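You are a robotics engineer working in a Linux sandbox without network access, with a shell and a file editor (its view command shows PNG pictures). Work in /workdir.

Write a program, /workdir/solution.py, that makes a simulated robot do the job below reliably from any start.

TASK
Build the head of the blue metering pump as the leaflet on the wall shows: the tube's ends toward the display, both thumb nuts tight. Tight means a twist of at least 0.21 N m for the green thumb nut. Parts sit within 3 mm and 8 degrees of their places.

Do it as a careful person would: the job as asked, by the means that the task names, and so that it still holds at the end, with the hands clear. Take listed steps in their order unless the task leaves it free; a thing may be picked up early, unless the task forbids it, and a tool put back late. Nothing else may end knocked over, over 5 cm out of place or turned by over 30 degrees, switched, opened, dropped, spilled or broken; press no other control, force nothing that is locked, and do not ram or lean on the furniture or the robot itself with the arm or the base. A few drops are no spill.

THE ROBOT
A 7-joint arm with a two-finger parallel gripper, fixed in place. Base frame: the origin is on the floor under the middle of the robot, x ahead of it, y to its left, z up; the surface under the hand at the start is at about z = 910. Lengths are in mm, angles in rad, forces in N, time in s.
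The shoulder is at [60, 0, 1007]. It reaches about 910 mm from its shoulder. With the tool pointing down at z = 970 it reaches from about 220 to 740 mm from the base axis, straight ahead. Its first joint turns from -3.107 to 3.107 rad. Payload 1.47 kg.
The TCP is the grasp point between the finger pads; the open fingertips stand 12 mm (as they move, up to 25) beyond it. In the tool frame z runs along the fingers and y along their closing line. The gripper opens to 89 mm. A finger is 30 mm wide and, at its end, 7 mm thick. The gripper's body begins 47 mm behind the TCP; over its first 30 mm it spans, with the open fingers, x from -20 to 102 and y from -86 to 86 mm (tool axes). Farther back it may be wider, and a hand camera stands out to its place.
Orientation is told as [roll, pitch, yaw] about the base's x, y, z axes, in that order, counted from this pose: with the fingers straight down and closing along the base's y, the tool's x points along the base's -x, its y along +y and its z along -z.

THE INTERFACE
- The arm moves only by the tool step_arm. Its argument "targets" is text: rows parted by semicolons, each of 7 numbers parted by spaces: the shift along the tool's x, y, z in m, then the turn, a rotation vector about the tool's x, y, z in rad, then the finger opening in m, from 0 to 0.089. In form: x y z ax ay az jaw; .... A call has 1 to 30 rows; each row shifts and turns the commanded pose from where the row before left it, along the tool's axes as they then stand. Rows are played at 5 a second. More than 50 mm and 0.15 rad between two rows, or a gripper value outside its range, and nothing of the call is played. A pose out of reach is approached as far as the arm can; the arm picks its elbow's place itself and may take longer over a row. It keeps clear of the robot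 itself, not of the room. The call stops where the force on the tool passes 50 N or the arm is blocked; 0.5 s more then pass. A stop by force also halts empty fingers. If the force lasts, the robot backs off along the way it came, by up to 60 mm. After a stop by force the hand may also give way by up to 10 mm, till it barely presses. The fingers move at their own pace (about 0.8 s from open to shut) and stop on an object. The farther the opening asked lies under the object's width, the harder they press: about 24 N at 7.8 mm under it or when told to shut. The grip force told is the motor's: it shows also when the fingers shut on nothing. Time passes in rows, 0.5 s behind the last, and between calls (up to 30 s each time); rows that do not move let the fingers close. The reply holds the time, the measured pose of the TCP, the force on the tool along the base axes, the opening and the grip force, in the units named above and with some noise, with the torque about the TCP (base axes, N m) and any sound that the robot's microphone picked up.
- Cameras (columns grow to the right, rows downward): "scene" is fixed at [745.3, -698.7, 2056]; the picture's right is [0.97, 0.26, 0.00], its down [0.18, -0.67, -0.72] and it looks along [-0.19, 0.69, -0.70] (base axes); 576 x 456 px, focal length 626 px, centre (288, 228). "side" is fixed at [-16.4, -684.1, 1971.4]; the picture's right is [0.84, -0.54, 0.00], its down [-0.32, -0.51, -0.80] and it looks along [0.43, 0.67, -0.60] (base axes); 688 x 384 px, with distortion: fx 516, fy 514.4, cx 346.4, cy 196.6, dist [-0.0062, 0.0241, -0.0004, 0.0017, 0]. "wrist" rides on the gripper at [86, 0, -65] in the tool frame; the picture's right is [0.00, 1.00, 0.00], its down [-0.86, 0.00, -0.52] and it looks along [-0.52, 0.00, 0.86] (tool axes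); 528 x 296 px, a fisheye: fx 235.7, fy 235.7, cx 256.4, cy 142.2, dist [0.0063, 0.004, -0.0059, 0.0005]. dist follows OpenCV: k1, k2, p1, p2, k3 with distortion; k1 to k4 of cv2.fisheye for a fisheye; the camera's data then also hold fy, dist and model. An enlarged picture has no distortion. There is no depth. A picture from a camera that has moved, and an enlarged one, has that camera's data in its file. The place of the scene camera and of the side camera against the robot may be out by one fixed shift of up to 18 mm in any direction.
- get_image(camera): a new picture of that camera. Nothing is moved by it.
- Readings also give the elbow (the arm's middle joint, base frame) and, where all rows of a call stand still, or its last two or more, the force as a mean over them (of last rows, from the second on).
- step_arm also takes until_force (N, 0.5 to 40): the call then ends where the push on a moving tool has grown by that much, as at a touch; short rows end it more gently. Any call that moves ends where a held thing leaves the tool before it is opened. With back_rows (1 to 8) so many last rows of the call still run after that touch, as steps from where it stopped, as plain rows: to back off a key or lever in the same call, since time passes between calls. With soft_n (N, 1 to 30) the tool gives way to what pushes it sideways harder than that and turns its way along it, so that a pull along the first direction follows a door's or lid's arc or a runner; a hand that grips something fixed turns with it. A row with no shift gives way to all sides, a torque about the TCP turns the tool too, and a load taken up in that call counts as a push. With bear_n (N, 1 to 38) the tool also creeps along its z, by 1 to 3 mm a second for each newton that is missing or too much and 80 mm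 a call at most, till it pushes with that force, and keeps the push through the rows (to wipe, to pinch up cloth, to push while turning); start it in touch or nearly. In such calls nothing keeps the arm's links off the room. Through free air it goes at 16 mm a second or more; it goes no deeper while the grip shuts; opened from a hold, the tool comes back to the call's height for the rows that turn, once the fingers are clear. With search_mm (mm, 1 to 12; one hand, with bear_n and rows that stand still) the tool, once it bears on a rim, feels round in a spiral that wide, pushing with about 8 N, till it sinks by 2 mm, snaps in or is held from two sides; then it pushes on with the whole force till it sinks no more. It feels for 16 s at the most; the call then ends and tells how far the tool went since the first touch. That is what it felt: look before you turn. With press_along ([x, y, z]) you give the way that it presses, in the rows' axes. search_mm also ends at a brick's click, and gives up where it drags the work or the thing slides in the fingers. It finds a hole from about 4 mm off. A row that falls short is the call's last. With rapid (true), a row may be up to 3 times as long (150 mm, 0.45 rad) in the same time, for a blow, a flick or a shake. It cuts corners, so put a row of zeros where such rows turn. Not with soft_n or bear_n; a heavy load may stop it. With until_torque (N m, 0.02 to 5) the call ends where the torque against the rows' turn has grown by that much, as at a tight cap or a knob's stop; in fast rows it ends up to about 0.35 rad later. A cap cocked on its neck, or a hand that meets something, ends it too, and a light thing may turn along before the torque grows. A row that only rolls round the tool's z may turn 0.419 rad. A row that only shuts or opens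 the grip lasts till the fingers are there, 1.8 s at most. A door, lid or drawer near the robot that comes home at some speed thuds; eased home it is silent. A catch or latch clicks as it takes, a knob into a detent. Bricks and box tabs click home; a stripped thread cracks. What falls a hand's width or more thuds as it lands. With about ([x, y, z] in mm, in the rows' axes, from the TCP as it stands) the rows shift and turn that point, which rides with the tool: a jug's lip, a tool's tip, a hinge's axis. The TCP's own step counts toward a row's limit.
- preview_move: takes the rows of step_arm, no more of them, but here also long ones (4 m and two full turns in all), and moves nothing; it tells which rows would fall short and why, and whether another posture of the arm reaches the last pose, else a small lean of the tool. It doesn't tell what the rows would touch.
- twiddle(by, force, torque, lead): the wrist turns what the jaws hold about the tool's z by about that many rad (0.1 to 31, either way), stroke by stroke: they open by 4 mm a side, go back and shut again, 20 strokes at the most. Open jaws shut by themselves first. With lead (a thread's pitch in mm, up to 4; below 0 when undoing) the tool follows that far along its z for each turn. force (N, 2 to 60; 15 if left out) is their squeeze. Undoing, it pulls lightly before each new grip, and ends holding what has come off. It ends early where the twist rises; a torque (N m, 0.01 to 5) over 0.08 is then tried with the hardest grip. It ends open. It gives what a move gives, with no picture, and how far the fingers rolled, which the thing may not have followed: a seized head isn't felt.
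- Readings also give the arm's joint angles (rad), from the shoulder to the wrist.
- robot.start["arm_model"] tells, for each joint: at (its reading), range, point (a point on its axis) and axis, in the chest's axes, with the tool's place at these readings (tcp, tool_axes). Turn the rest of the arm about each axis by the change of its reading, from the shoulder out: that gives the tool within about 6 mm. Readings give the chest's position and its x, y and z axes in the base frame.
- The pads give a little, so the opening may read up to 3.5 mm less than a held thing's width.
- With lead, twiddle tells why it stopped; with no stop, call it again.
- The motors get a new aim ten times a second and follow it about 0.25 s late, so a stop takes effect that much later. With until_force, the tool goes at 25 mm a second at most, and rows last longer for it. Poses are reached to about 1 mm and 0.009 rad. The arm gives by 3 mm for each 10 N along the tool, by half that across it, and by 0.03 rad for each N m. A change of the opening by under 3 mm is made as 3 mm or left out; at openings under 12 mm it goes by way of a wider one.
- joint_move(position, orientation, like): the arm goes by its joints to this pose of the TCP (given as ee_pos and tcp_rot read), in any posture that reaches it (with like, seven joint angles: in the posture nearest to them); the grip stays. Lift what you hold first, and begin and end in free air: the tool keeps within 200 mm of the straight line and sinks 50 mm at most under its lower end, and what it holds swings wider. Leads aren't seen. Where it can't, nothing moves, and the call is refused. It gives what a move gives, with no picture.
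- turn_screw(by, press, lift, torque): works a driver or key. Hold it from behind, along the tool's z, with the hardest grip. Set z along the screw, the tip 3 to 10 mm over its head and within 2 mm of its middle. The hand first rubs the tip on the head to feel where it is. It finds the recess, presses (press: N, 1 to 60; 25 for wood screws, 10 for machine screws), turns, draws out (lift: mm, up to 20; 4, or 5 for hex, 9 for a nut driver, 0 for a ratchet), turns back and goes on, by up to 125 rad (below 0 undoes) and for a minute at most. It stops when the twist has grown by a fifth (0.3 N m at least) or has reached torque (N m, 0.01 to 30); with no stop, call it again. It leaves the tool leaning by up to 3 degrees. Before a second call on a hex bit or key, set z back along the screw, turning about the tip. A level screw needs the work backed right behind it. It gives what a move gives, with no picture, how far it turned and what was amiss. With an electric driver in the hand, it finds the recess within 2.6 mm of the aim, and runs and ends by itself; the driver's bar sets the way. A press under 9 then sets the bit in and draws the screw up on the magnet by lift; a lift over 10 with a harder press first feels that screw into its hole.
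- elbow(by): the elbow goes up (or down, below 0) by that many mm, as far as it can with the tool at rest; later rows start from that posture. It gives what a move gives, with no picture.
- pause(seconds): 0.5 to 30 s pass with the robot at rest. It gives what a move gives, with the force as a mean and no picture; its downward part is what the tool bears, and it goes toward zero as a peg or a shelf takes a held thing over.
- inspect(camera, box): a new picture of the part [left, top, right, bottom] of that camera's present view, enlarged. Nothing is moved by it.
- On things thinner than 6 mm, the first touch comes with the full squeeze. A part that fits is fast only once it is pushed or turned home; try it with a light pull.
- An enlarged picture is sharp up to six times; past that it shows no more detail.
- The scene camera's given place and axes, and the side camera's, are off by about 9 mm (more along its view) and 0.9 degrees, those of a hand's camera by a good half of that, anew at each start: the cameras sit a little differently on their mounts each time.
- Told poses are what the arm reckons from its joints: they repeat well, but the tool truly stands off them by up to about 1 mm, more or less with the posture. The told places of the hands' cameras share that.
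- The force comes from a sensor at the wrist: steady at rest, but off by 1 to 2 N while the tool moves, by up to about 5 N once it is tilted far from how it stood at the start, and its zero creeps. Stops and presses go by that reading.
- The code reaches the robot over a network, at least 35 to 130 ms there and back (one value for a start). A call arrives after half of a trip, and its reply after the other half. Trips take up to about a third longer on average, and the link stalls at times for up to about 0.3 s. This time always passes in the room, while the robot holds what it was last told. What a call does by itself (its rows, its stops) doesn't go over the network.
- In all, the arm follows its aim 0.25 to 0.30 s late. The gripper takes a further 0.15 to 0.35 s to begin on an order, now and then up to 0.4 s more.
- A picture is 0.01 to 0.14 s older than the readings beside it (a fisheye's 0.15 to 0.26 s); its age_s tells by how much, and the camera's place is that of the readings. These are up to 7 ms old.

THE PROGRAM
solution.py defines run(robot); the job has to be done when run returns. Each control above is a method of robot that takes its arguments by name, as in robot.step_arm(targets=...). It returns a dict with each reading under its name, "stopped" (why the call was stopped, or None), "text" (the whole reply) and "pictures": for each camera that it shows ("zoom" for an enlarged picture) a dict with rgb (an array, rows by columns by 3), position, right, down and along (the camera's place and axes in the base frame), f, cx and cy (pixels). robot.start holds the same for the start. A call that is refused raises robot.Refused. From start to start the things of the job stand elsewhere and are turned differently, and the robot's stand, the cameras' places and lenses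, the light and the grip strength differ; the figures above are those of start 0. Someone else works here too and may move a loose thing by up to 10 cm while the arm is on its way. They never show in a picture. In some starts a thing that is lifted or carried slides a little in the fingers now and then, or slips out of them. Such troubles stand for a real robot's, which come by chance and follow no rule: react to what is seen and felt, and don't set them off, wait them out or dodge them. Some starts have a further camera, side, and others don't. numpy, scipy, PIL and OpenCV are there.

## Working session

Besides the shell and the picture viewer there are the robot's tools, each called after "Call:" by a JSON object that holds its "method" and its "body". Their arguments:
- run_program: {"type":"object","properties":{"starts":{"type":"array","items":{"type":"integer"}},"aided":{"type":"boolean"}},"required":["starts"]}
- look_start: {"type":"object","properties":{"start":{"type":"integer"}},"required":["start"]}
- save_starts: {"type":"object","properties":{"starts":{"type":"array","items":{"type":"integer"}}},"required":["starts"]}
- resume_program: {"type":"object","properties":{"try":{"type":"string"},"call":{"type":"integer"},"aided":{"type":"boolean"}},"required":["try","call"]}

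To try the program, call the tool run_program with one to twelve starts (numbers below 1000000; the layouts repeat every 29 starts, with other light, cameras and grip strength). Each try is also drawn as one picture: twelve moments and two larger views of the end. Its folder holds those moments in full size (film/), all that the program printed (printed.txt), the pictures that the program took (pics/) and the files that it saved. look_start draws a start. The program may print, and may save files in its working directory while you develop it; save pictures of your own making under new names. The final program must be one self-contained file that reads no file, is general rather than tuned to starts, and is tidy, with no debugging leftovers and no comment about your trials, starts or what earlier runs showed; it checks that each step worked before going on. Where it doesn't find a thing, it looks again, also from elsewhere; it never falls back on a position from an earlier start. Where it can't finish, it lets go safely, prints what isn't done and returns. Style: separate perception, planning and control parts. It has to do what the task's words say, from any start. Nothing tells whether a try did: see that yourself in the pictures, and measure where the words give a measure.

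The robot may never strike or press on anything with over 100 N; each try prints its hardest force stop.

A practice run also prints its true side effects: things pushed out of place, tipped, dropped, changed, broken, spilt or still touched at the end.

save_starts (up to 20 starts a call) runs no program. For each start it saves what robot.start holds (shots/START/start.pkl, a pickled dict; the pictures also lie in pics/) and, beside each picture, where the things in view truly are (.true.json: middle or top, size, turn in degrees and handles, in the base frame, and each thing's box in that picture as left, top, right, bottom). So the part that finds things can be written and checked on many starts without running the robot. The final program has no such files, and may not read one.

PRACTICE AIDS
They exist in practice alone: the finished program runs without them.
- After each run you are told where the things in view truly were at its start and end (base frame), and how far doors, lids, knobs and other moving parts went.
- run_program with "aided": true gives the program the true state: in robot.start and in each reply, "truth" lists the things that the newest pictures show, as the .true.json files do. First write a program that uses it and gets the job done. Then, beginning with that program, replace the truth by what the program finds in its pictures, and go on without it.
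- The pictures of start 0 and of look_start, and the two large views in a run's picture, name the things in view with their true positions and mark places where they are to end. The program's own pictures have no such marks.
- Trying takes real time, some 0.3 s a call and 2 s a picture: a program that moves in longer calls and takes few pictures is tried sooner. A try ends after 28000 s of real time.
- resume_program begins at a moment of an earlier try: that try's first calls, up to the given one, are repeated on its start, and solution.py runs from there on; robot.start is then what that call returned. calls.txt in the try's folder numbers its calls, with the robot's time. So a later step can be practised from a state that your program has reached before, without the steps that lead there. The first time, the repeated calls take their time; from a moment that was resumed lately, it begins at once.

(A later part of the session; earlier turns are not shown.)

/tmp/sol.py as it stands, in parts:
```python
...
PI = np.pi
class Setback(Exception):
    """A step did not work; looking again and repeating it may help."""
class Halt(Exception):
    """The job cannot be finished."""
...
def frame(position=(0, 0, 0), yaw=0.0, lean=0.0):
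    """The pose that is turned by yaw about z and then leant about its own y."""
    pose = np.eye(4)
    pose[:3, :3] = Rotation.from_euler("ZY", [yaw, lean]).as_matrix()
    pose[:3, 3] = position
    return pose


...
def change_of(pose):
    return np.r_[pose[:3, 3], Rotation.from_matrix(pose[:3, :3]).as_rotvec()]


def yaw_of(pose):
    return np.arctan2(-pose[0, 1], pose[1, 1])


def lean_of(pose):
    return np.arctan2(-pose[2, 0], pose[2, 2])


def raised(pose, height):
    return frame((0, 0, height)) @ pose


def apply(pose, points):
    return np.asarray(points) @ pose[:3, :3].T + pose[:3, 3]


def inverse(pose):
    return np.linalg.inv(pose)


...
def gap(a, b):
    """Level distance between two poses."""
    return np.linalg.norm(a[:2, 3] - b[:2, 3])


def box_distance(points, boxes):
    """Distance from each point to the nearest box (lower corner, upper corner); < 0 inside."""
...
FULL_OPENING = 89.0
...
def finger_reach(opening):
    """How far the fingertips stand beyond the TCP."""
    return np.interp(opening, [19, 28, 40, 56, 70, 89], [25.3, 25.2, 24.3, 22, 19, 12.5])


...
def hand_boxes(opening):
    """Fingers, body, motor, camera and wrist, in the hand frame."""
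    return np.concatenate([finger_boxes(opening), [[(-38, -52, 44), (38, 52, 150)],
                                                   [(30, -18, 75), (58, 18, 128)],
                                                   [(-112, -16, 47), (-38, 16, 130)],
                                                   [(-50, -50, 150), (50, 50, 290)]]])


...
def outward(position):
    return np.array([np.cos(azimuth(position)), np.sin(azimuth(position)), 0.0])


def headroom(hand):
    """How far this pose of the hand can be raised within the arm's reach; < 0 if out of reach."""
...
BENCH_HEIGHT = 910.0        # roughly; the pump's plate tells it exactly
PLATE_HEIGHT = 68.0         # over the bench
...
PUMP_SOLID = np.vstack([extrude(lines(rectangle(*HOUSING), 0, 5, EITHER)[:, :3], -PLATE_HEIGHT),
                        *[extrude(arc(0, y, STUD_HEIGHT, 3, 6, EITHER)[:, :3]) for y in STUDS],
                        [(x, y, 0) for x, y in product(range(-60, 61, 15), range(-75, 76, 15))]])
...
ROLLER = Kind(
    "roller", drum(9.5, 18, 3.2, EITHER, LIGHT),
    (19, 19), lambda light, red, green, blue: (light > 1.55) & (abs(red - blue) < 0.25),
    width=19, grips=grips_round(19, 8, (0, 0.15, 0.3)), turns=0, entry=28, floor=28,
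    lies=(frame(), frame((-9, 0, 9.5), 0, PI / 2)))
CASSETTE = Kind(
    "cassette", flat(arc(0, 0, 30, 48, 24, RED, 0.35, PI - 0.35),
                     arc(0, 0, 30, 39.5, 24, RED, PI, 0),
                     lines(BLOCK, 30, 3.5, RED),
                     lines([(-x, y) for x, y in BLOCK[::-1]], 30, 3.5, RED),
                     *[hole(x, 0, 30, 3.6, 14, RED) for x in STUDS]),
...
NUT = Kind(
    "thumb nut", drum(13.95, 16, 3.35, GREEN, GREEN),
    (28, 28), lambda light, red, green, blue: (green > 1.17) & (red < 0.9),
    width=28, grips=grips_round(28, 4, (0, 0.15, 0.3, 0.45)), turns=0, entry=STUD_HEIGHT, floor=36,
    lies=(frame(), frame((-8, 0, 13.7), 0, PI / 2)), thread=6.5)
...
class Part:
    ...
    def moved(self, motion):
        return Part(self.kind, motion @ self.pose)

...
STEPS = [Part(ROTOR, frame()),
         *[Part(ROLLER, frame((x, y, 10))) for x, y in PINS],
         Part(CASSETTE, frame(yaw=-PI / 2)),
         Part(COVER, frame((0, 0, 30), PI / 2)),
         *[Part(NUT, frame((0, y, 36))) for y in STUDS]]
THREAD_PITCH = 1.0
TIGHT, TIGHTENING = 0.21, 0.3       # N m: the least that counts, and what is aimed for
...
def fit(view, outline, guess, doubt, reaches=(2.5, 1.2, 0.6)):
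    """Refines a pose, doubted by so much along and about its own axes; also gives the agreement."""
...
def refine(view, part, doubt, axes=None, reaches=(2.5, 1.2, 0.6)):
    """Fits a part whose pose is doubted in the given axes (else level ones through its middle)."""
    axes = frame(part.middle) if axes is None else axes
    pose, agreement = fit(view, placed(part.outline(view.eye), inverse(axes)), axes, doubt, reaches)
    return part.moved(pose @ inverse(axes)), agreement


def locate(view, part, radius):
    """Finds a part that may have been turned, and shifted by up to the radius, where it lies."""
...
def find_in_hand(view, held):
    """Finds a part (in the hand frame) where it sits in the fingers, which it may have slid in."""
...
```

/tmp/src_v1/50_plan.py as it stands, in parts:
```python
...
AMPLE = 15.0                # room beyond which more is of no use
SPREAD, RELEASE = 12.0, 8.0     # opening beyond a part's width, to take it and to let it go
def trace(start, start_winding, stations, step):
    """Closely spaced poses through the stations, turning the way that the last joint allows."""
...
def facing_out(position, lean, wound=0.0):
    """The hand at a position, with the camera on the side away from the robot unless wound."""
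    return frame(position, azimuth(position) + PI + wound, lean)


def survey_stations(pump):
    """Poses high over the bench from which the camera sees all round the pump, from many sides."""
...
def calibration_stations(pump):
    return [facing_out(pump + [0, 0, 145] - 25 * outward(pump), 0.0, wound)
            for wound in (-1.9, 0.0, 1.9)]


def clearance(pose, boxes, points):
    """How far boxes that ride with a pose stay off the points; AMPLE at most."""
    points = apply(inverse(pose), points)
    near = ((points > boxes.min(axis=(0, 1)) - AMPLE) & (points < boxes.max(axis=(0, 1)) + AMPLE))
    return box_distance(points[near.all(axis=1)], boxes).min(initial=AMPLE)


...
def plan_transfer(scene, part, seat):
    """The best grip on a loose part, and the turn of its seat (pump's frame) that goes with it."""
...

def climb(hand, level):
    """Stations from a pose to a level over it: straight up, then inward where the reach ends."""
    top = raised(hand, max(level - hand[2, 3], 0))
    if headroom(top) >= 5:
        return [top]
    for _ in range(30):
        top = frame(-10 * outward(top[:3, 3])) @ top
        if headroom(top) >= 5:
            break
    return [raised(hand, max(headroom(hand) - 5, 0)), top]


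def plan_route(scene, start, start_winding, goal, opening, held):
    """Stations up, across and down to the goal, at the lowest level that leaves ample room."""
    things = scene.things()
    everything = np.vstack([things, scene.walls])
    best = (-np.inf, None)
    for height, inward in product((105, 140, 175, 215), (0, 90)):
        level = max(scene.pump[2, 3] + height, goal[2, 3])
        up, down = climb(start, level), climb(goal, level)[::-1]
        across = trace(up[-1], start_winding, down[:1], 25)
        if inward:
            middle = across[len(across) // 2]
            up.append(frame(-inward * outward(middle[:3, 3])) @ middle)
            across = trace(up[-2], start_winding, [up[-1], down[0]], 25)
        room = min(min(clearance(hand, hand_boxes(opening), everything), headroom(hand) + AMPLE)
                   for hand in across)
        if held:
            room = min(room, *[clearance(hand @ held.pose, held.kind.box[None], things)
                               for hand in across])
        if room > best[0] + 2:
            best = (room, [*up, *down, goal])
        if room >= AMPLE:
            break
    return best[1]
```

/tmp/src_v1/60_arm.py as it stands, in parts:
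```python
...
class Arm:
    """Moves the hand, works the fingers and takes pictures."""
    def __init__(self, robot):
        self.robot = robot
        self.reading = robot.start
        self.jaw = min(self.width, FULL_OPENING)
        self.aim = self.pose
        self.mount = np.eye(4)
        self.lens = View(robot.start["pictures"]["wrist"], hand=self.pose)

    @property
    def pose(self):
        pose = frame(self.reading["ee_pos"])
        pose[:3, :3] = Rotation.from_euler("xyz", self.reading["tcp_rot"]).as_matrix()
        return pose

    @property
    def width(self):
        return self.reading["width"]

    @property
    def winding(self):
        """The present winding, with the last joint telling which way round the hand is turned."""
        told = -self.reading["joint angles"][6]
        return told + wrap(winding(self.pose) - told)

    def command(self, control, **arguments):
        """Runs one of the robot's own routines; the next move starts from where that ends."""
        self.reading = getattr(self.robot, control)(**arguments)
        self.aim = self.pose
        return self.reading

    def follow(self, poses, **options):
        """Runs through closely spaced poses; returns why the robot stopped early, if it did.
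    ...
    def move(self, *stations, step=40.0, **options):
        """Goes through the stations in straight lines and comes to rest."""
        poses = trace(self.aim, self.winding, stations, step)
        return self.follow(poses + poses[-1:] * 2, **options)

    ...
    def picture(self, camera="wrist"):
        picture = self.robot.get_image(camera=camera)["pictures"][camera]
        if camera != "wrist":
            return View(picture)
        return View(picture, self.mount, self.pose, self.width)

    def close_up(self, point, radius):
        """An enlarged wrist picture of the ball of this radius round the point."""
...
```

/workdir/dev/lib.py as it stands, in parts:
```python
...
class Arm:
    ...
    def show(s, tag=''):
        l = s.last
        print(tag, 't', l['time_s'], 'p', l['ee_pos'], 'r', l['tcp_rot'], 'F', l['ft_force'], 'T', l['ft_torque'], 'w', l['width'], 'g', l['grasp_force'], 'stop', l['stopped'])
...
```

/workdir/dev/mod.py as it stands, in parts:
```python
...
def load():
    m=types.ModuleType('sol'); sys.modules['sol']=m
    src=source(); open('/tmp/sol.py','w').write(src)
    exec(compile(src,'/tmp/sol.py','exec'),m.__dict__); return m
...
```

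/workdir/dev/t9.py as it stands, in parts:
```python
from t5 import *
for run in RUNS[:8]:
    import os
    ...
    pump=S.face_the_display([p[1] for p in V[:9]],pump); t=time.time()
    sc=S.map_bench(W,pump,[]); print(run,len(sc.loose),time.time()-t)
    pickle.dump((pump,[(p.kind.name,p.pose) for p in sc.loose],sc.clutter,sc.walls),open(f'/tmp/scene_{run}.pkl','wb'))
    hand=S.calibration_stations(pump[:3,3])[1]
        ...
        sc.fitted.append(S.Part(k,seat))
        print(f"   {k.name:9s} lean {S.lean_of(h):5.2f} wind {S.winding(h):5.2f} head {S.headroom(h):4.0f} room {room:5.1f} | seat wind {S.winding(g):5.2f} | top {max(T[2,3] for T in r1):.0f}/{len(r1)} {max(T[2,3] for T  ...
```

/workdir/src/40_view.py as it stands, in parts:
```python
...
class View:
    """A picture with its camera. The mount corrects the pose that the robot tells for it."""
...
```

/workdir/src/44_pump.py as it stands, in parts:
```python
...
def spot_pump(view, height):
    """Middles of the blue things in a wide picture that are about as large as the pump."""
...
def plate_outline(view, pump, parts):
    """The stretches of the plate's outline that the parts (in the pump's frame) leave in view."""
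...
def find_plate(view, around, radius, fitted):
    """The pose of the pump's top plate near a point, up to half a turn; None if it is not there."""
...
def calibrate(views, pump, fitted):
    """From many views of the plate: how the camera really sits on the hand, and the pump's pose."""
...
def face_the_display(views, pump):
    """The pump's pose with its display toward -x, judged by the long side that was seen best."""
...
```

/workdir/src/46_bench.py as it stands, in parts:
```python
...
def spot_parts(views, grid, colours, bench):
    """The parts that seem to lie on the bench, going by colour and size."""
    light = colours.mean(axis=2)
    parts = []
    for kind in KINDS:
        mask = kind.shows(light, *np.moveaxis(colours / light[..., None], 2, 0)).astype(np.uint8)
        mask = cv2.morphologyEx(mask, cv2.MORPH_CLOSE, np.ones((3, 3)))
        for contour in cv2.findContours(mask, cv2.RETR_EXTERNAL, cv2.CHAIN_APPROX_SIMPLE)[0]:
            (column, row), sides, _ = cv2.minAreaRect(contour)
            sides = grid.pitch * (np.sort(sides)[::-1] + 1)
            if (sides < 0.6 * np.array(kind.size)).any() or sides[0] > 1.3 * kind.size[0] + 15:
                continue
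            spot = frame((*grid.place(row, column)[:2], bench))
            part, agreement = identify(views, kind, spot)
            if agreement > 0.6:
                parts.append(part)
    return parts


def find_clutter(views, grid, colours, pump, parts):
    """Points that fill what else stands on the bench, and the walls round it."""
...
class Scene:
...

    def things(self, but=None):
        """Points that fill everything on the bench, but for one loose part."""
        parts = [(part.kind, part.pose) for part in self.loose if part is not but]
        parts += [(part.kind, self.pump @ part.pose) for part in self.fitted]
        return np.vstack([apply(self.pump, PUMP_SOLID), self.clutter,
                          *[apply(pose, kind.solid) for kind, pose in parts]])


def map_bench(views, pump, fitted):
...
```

```bash
cd /workdir && python3 - <<'EOF'
def sub(f,a,b):
    s=open(f).read(); assert s.count(a)==1,(f,a,s.count(a)); open(f,'w').write(s.replace(a,b))
f='src/46_bench.py'
sub(f,'''                parts.append(part)
    return parts
''','''                parts.append(part)
    return [part for part in parts if not any(
        box_distance(apply(inverse(other.pose), [part.middle]), other.kind.boxes) < 6
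        for other in parts if other.kind is CASSETTE is not part.kind)]       # the tube's white ends
''')
sub(f,'''        parts = [(part.kind, part.pose) for part in self.loose if part is not but]
        parts += [(part.kind, self.pump @ part.pose) for part in self.fitted]
        return np.vstack([apply(self.pump, PUMP_SOLID), self.clutter,
                          *[apply(pose, kind.solid) for kind, pose in parts]])
''','''        parts = [*self.loose, *[part.moved(self.pump) for part in self.fitted]]
        return np.vstack([apply(self.pump, PUMP_SOLID), self.clutter,
                          *[apply(part.pose, part.kind.solid) for part in parts if part is not but]])
''')
sub(f,'''    def things(''','''    @property
    def bench(self):
        return self.pump[2, 3] - PLATE_HEIGHT

    def things(''')
f='src/50_plan.py'
s=open(f).read(); a=s.index("def climb(")
s=s[:a]+'''def climb(hand, level):
    """Stations from a pose to a level over it: straight up, then inward where the reach ends."""
    top = raised(hand, max(level - hand[2, 3], 0))
    for _ in range(30):
        if headroom(top) >= 5:
            break
        top = frame(-10 * outward(top[:3, 3])) @ top
    return [raised(hand, np.clip(headroom(hand) - 5, 0, top[2, 3] - hand[2, 3])), top]


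def plan_route(scene, start, start_winding, goal, opening, held):
    """Stations up, across and down to the goal, rising no more than the things on the way ask."""
    things, boxes = scene.things(), hand_boxes(opening)
    everything = np.vstack([things, scene.walls])

    def room(hand):
        free = clearance(hand, boxes, everything)
        return min(free, clearance(hand @ held.pose, held.kind.boxes, things)) if held else free

    def lowest_free(hand):
        top = max(min(hand[2, 3] + headroom(hand) - 5, scene.bench + 290), floor)
        best = (-np.inf, None)
        for height in np.arange(floor, top + 1, 10):
            free = room(raised(hand, height - hand[2, 3]))
            if free > best[0] + 1:
                best = (free, height)
            if free >= AMPLE:
                break
        return best[1]

    floor = scene.bench + (68 if held else 110)
    best = (-np.inf, None)
    for inward in (0, 60, 120, 180):
        path = trace(start, start_winding, [goal], 20)
        bulge = inward * np.sin(np.linspace(0, PI, len(path) + 1))
        path = [frame(-by * outward(hand[:3, 3])) @ hand for by, hand in zip(bulge, [start, *path])]
        needed = ndimage.maximum_filter1d([lowest_free(hand) for hand in path], 3)
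        needed[[0, -1]] = np.maximum(needed[[0, -1]], (start[2, 3], goal[2, 3]))
        heights = np.minimum(np.maximum.accumulate(needed), np.maximum.accumulate(needed[::-1])[::-1])
        path = [raised(hand, min(height - hand[2, 3], headroom(hand) - 3))
                for hand, height in zip(path, heights)]
        free = min(room(hand) for hand in path)
        if free > best[0] + 2:
            best = (free, path)
        if free >= min(room(path[0]), room(path[-1])) - 2:
            break
    return [*best[1], goal]


'''
open(f,'w').write(s)
f='src/60_arm.py'
sub(f,'self.lens = View(robot.start["pictures"]["wrist"], hand=self.pose)','self.lens = self.picture()')
EOF
cat > src/70_job.py <<'EOF'
class Assembler:
    """Carries out the leaflet's steps, checking each one and looking afresh after a setback."""

    def __init__(self, robot):
        self.arm = Arm(robot)
        self.scene = None
        self.overview = []      # the close views of the pump from the last survey, while they hold
        self.fitted = []        # parts on the pump, in its frame
        self.tight = 0
        self.held = None        # the part in the fingers, in the hand frame
        self.origin = None      # the hand's pose when it took that part

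    def build(self):
        for step in STEPS[len(self.fitted):]:
            self.persist(self.install, step)
            if step.kind is NUT:
                self.persist(self.tighten, self.fitted[-1])
                self.tight += 1

    def persist(self, action, part):
        for _ in range(7):
            try:
                if self.scene is None:
                    self.survey()
                return action(part)
            except Setback as setback:
                print(f"{part.kind.name}: {setback}; looking again")
                self.let_go()
                self.scene = None
        raise Halt(f"gave up on the {part.kind.name}")

    # ---- moving about ----

    def go(self, *stations, **options):
        stop = self.arm.move(*stations, **options)
        if self.held and not self.holding():
            raise Setback("it slipped out of the fingers")
        if stop:
            raise Setback("the hand was stopped on its way")

    def holding(self):
        return abs(self.arm.width - self.held.kind.width) < 3.5

    def travel(self, goal):
        arm = self.arm
        opening = arm.width if self.held else max(arm.jaw, arm.width)
        self.go(*plan_route(self.scene, arm.aim, arm.winding, goal, opening, self.held), step=30.0)

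    def let_go(self):
        """Puts back what is held, opens the fingers and draws the hand up."""
        arm = self.arm
        if self.held and self.holding():
            try:
                self.travel(raised(self.origin, 30))
            except Setback:
                pass
            arm.move(self.origin, step=4.0, until_force=4)
            arm.grip(self.held.kind.width + RELEASE)
        self.held = None
        arm.move(*climb(arm.aim, BENCH_HEIGHT + 300))

    # ---- looking round ----

    def search_pump(self):
        arm = self.arm
        height = BENCH_HEIGHT + PLATE_HEIGHT
        for spot in spot_pump(arm.picture("scene"), height - 18):
            spot[2] = height
            self.go(facing_out(spot + [0, 0, 260] - 130 * outward(spot), 0.6))
            pump = find_plate(arm.close_up(spot, 200), spot, 110, self.fitted)
            if pump is not None:
                return pump
        raise Setback("the pump was not found")

    def survey(self):
        arm = self.arm
        arm.jaw = FULL_OPENING
        pump = self.search_pump()
        wide, close = [], []
        for station in survey_stations(pump[:3, 3]):
            self.go(station)
            wide.append(arm.picture())
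            close.append(arm.close_up(pump[:3, 3], 110))
        for station in calibration_stations(pump[:3, 3]):
            self.go(station)
            close.append(arm.close_up(pump[:3, 3], 100))
        arm.mount, pump = calibrate(close, pump, self.fitted)
        for view in wide + close:
            view.mount = arm.mount
        self.scene = map_bench(wide, face_the_display(close, pump), self.fitted)
        self.overview = close

    def look_at(self, part, margin):
        return self.arm.close_up(part.middle, part.kind.radius + margin)

    # ---- one part ----

    def install(self, step):
        """Brings a part to its seat, unless the last survey shows that it is there already."""
        seat = step.moved(self.fitted[0].pose) if step.kind is ROLLER else step
        seated = find_seated(self.overview, self.scene.pump, seat)
        self.overview = []
        if seated is None:
            self.insert(self.take(seat))
            view = self.look_at(seat.moved(self.scene.pump), 20)
            seated = find_seated([view], self.scene.pump, seat)
        if seated is None:
            raise Setback("it is not seen at its seat")
        self.fitted.append(seated)

    def take(self, seat):
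        """Picks up a part for the seat; returns the seat, turned as suits the grip."""
        arm, scene, kind = self.arm, self.scene, seat.kind
        parts = [part for part in scene.loose if part.kind is kind and part.upright]
        if not parts:
            raise Setback("none was found on the bench")
        part = min(parts, key=lambda each: gap(each.pose, scene.pump))
        arm.jaw = kind.width + SPREAD
        for _ in range(4):
            grip, turned = plan_transfer(scene, part, seat.pose)
            hand = part.pose @ grip
            self.travel(raised(hand, min(kind.height + 30, headroom(hand) - 3)))
            found, agreement = locate(self.look_at(part, 38), part, 30)
            if agreement < 0.55:
                raise Setback("it is no longer where it lay")
            part.pose = found.pose
            if np.abs(change_of(inverse(hand) @ part.pose @ grip) * [1, 1, 1, 60, 60, 60]).max() < 5:
                break
        else:
            raise Setback("it does not lie still")
        hand = part.pose @ grip
        self.go(raised(hand, arm.aim[2, 3] - hand[2, 3] - 4))
        self.go(hand, step=5.0, until_force=6)
        found, agreement = refine(self.look_at(part, 15), part, (1.5, 1.5, 0.4, 1e-3, 1e-3, 0.01))
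        if agreement < 0.45:
            raise Setback("it is not between the fingers")
        arm.grip(kind.width - 10)
        self.origin = arm.pose
        self.held = pinched(found.moved(inverse(arm.pose)), grip)
        scene.loose.remove(part)
        if not self.holding():
            arm.grip(kind.width + SPREAD)
            raise Setback("the fingers did not close on it")
        return Part(kind, turned)

    def line_up(self, seat):
        """Looks at the plate and at the held part; gives the hand's pose with that at its seat."""
        arm, scene = self.arm, self.scene
        view = arm.close_up(apply(scene.pump, (0, 0, 10)), 105)
        parts = [*self.fitted, self.held.moved(inverse(scene.pump) @ view.hand)]
        pump, agreement = fit(view, plate_outline(view, scene.pump, parts), scene.pump,
                              (2, 2, 0.3, 1e-3, 1e-3, 0.01))
        if agreement < 0.55:
            raise Setback("the pump is not where it was")
        scene.pump = pump
        self.held, agreement = find_in_hand(self.look_at(self.held.moved(arm.pose), 18), self.held)
        if agreement < 0.45:
            raise Setback("it is not seen in the fingers")
        return pump @ seat.pose @ inverse(self.held.pose)

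    def insert(self, seat):
        """Lowers the held part onto its shaft, pin or studs, and lets go of it there."""
        arm, kind = self.arm, self.held.kind
        entry = kind.entry - seat.pose[2, 3]
        self.travel(raised(self.scene.pump @ seat.pose @ inverse(self.held.pose), entry + 14))
        seated = self.line_up(seat)
        tips = apply(seated, [(x, 0, -finger_reach(kind.width)) for x in (-15, 15)])[:, 2].min()
        drop = max(self.scene.pump[2, 3] + kind.floor + 1.2 - tips, 0)
        for height in (7, 5, 3):
            self.go(raised(seated, entry + height))
        goal = max(drop, kind.thread - 2)
        for _ in range(4):
            left = arm.aim[2, 3] - seated[2, 3]
            heights = [*np.arange(left - 1, max(left - 9, goal), -1), *np.arange(left - 9, goal, -4), goal, goal]
            arm.follow([raised(arm.aim, height - left) for height in heights], until_force=5)
            if not self.holding():
                raise Setback("it slipped out of the fingers")
            if arm.pose[2, 3] - seated[2, 3] < max(drop, kind.thread) + 2.5:
                break
            arm.follow([arm.aim] * 2, bear_n=6, search_mm=3)
            arm.follow([arm.aim] * 4, soft_n=1.5)
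            arm.aim = arm.pose
        else:
            raise Setback("it does not go on")
        arm.grip(kind.width + RELEASE)
        self.held = None
        self.go(raised(arm.aim, entry + 18))

    def tighten(self, nut):
        arm = self.arm
        arm.jaw = NUT.width + SPREAD
        centre = apply(self.scene.pump @ nut.pose, (0, 0, NUT.thread + 4 + finger_reach(NUT.width)))
        hand = facing_out(centre, 0.0)
        self.travel(raised(hand, 35))
        self.go(hand, step=5.0, until_force=6)
        for _ in range(5):
            reply = arm.command("twiddle", by=25, lead=THREAD_PITCH, torque=TIGHTENING)
            arm.jaw = arm.width
            if reply["stopped"]:
                break
        else:
            raise Setback("it does not come tight")
        self.go(raised(arm.aim, 40))


def run(robot):
    assembler = Assembler(robot)
    try:
        assembler.build()
        print("The pump head is built.")
    except Halt as halt:
        print(f"Not finished: {halt}.")
    assembler.let_go()
EOF
cat >> src/44_pump.py <<'EOF'
def find_seated(views, pump, seat):
    """The part at this seat (pump's frame), if most of the views show it there."""
    expected = seat.moved(raised(pump, seat.kind.thread))
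    sights = [refine(view, expected, (0.7, 0.7, 0.5, 1e-3, 1e-3, 0.03 if seat.kind.turns else 1e-3),
                     reaches=(1.5, 0.8)) for view in views]
    turns = [yaw_of(inverse(expected.pose) @ part.pose) for part, agreement in sights
             if agreement > 0.5 and gap(part.pose, expected.pose) < 2.5]
    if 2 * len(turns) <= len(views):
        return None
    return Part(seat.kind, seat.pose @ frame(yaw=np.median(turns)))


EOF
cat >> src/50_plan.py <<'EOF'
def pinched(part, grip):
    """Where a part (hand frame) comes to sit once the pads have centred and squared it."""
    pose = inverse(grip)
    pad = apply(grip, (0, 0, 0))
    pose[[0, 2], 3] += apply(part.pose, pad)[[0, 2]]
    return Part(part.kind, pose)


EOF
cat > dev/log.py <<'EOF'


# ---- development logging ----
import sys, pickle, traceback, os
np.set_printoptions(precision=2, suppress=True, linewidth=200)
def _p(T): return f"[{T[0,3]:.1f} {T[1,3]:.1f} {T[2,3]:.1f} y{np.degrees(yaw_of(T)):.0f} l{np.degrees(lean_of(T)):.0f}]"
def _c(T): return change_of(T)*[1,1,1,57.3,57.3,57.3]
class _Proxy:
    def __init__(s, robot): s.r=robot; s.start=robot.start; s.Refused=robot.Refused; s.n=globals().get('_N0',0); s.t=0; s.truth=None; s.low=False
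    def __getattr__(s, name):
        def call(**k):
            r=getattr(s.r,name)(**k); s.n+=1; s.t=r.get('time_s',s.t)
            if r.get('truth'): s.truth=r['truth']
            snd=[l for l in r['text'].split('\n') if l.startswith('heard')]
            if r.get('stopped') or snd or name=='twiddle' or 'search_mm' in k or 'soft_n' in k:
                print(f"  #{s.n} t={s.t} {name[:4]} {' '.join(f'{a}={b}' for a,b in k.items() if a not in ('targets','by','lead','torque'))} STOP={str(r.get('stopped')).split(';')[0][:70]} {snd or ''} {r.get('ee_pos')} w={r.get('width')} F={r.get('ft_force')}", *[l for l in r['text'].split('\n') if l.startswith('fingers')])
            if 'elbow' in r and r['elbow'][2]<1130 and not s.low: print('  LOW ELBOW',s.n,r['elbow'])
            if 'elbow' in r: s.low=r['elbow'][2]<1130
            return r
        return call
_R=None; _recs=[]; _states={}; _quiet=[0]; _A=None
def _pk(x): return ('part',x.kind.name,x.pose.copy()) if isinstance(x,Part) else x
def _vw(v): return dict(v.__dict__,rgb=cv2.imencode('.png',v.rgb.astype(np.uint8))[1])
def _wrap_fn(name, show, rec=False, hush=True):
    f=globals()[name]
    def g(*a,**k):
        a0=[_pk(x) for x in a[1:]]
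        _quiet[0]+=hush
        try: out=f(*a,**k)
        finally: _quiet[0]-=hush
        if _quiet[0]: return out
        m=show(out,*a,**k)
        if m: print(f"  #{_R.n} {name}: {m}")
        if m and rec: _recs.append((_R.n,name,_vw(a[0]),a0,[_pk(x) for x in out]))
        return out
    globals()[name]=g
def _snap(A):
    sc=A.scene
    return dict(mount=A.arm.mount,fitted=[_pk(p) for p in A.fitted],held=_pk(A.held),origin=A.origin,jaw=A.arm.jaw,aim=A.arm.aim,
                scene=sc and (sc.pump,[_pk(p) for p in sc.loose],sc.clutter.astype(np.int16),sc.walls.astype(np.int16)))
def _wrap_m(cls,name,say=True):
    f=getattr(cls,name)
    def g(self,*a,**k):
        global _A; _A=self
        if say: print(f"#{_R.n} t={_R.t} {name} {a[0].kind.name if a and hasattr(a[0],'kind') else ''} at {_p(self.arm.pose)}")
        _states[_R.n]=(name,[_pk(x) for x in a],_snap(self))
        return f(self,*a,**k)
    setattr(cls,name,g)
def _scene(s,views,*a):
    _recs.append((_R.n,'survey',[_vw(v) for v in views],s.pump,[_pk(p) for p in s.fitted]))
    return f"pump {_p(s.pump)} "+'; '.join(p.kind.name[:3]+_p(frame(p.middle,yaw_of(p.pose),lean_of(p.pose))) for p in s.loose)
_wrap_fn('map_bench',_scene)
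_wrap_fn('locate',lambda o,v,part,r: f"{part.kind.name} off={o[0].middle-part.middle} at {o[0].middle} agree={o[1]:.2f}",True)
_wrap_fn('find_in_hand',lambda o,v,held: f"{held.kind.name} change={o[0].middle-held.middle} {_c(o[0].pose@inverse(held.pose))[3:]} agree={o[1]:.2f}",True)
_wrap_fn('refine',lambda o,v,part,*a,**k: f"{part.kind.name} off={o[0].middle-part.middle} agree={o[1]:.2f}" if not k or not _A.overview else None,True)
_wrap_fn('calibrate',lambda o,*a: f"mount={_c(o[0])}")
_wrap_fn('find_plate',lambda o,*a: None if o is not None else 'NONE')
_wrap_fn('fit',lambda o,v,outline,guess,*a: f"plate change={o[0][:3,3]-guess[:3,3]} {np.degrees(yaw_of(o[0])-yaw_of(guess)):.2f} n={len(outline)} agree={o[1]:.2f}")
_wrap_fn('plan_transfer',lambda o,scene,part,seat: f"hand={_p(part.pose@o[0])} wind={winding(part.pose@o[0]):.2f} head={headroom(part.pose@o[0]):.0f} room={clearance(part.pose@o[0],hand_boxes(part.kind.width+SPREAD),np.vstack([scene.things(but=part),scene.walls])):.1f} seat={_p(scene.pump@o[1]@o[0])}")
def _route(o,scene,start,w,goal,opening,held):
    free=min(clearance(h,hand_boxes(opening),np.vstack([scene.things(),scene.walls])) for h in o)
    if held: free=min(free,*[clearance(h@held.pose,held.kind.boxes,scene.things()) for h in o[:-1]])
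    if free<8 or max(T[2,3] for T in o[3:] or o)>1130: return f"top={max(T[2,3] for T in o):.0f} room={free:.1f}"
_wrap_fn('plan_route',_route)
for _n in ('survey','install','insert','tighten','let_go'): _wrap_m(Assembler,_n)
_run=run
def run(robot):
    global _R
    out=sys.stdout; sys.stdout=open('log.txt','w',buffering=1); _R=_Proxy(robot)
    try: _run(_R)
    except Exception: traceback.print_exc(file=sys.stdout); print('CRASH')
    pickle.dump(_recs,open('recs.pkl','wb')); pickle.dump(_states,open('states.pkl','wb'))
    sys.stdout=out
    print(' | '.join(l.strip().replace('; looking again','')[:60] for l in open('log.txt') if not l.startswith((' ','#')))[-500:])
EOF
cd dev && python3 - <<'EOF'
s=open('t9.py').read()
s=s.replace("sc=S.map_bench(W,pump,[]); print(run,len(sc.loose),time.time()-t)","pump,loose,cl,walls=pickle.load(open(f'/tmp/scene_{run}.pkl','rb')); K={k.name:k for k in S.KINDS}; sc=S.Scene(pump,[],[S.Part(K[n],p) for n,p in loose],cl,walls); print(run)")
s=s.replace("    pickle.dump(","    #pickle.dump(").replace("RUNS[:8]","RUNS[2::5]")
s=s[:s.index("        print(f\"   {k.name")]+"        print(f'  {k.name[:4]} {time.time()-t:.1f}s',' '.join(f'{T[2,3]-910:.0f}' for T in r1),'|',' '.join(f'{T[2,3]-910:.0f}' for T in r2))\n"
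open('t9.py','w').write(s)
EOF
python3 t9.py; cd .. && python3 dev/mod.py dev/log.py && python3 -c "import solution"
```

```text
020_start2
  roto 0.3s 213 160 150 120 110 110 110 110 110 110 110 110 110 110 110 82 | 68 68 68 68 68 88 108 108 108 108 158 158 158 158 126 126
  roll 0.5s 140 140 140 140 140 140 140 140 140 120 110 110 110 110 110 110 110 81 | 68 108 118 118 118 118 118 138 148 148 148 148 148 148 148 148 148 147
  roll 0.4s 147 160 170 170 170 170 160 110 110 110 82 | 108 118 118 118 128 158 158 158 148 148 148 148
  roll 0.4s 148 140 140 140 140 130 110 110 110 110 110 110 110 110 110 81 | 68 68 68 68 68 68 68 108 118 118 118 148 148 148 147
  roll 0.4s 160 170 170 170 170 160 110 110 110 110 110 110 110 110 110 82 | 68 68 68 68 68 68 68 88 108 118 168 178 178 178 178 148
  cass 0.9s 148 148 148 148 160 170 170 170 170 160 160 160 160 150 150 150 150 150 150 120 120 120 110 110 110 110 110 110 110 110 110 110 110 110 110 110 110 110 110 110 97 | 68 68 68 68 118 128 128 178 178 178 178 178 178 178 178 178 178 178 178 178 178 178 178 178 178 178 178 178 178 178 178 178 178 178 178 178 178 178 178 178 177
  cove 0.5s 177 160 160 160 160 160 160 160 140 140 140 140 140 140 140 130 110 110 110 110 110 110 110 110 70 | 68 68 108 128 148 148 158 168 168 168 158 158 158 156
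  thum 0.5s 156 150 150 150 150 140 130 110 110 110 110 75 | 68 68 78 98 118 138 148 148 168 168 168 169 169
  thum 0.5s 169 160 160 160 150 110 110 110 110 110 110 110 110 110 75 | 68 68 68 68 78 88 98 98 118 128 138 148 148 148 158 168 168 169 169
020_start14
  roto 0.3s 213 160 120 110 110 110 110 110 110 110 110 110 110 110 110 82 | 68 68 68 68 68 108 108 118 158 168 168 168 168 168 158 126
  roll 0.4s 140 150 150 150 130 110 110 110 110 110 110 110 81 | 68 68 68 68 98 108 118 118 128 148 148 148 148 148 147
  roll 0.4s 147 170 170 170 160 160 110 110 110 110 110 110 110 110 81 | 68 68 68 68 68 68 108 118 118 118 148 148 148 148 148 147
  roll 0.4s 147 147 160 160 160 150 120 110 110 110 110 110 110 110 110 81 | 68 68 68 68 98 98 108 118 118 118 128 148 148 148 147
  roll 0.4s 160 170 170 170 170 110 110 110 110 110 110 110 110 110 110 110 110 82 | 68 68 68 68 68 68 68 68 68 98 108 138 168 178 178 178 178 148
  cass 0.5s 148 140 140 140 140 140 140 140 140 130 110 110 110 110 110 110 110 110 110 110 110 110 110 110 110 110 110 97 | 68 68 68 68 68 68 68 68 88 98 98 98 108 108 118 128 138 138 148 148 148 168 178 178 178 178 178 177
  cove 0.6s 177 160 160 160 160 160 160 160 160 160 130 110 110 110 110 110 73 | 68 68 68 68 68 68 68 78 98 108 108 128 158 158 158 158 158 158 158 158 158 158 158 158 158 159 159
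  thum 0.5s 159 159 160 160 160 160 160 160 200 200 200 180 110 110 110 75 | 68 68 68 68 68 88 108 118 138 148 168 168 168 169 169
  thum 1.0s 169 169 169 169 169 190 190 190 180 180 170 150 150 140 77 | 138 148 168 178 178 178 178 178 171 171 171 171 171 171 171 171 171 171 171
```

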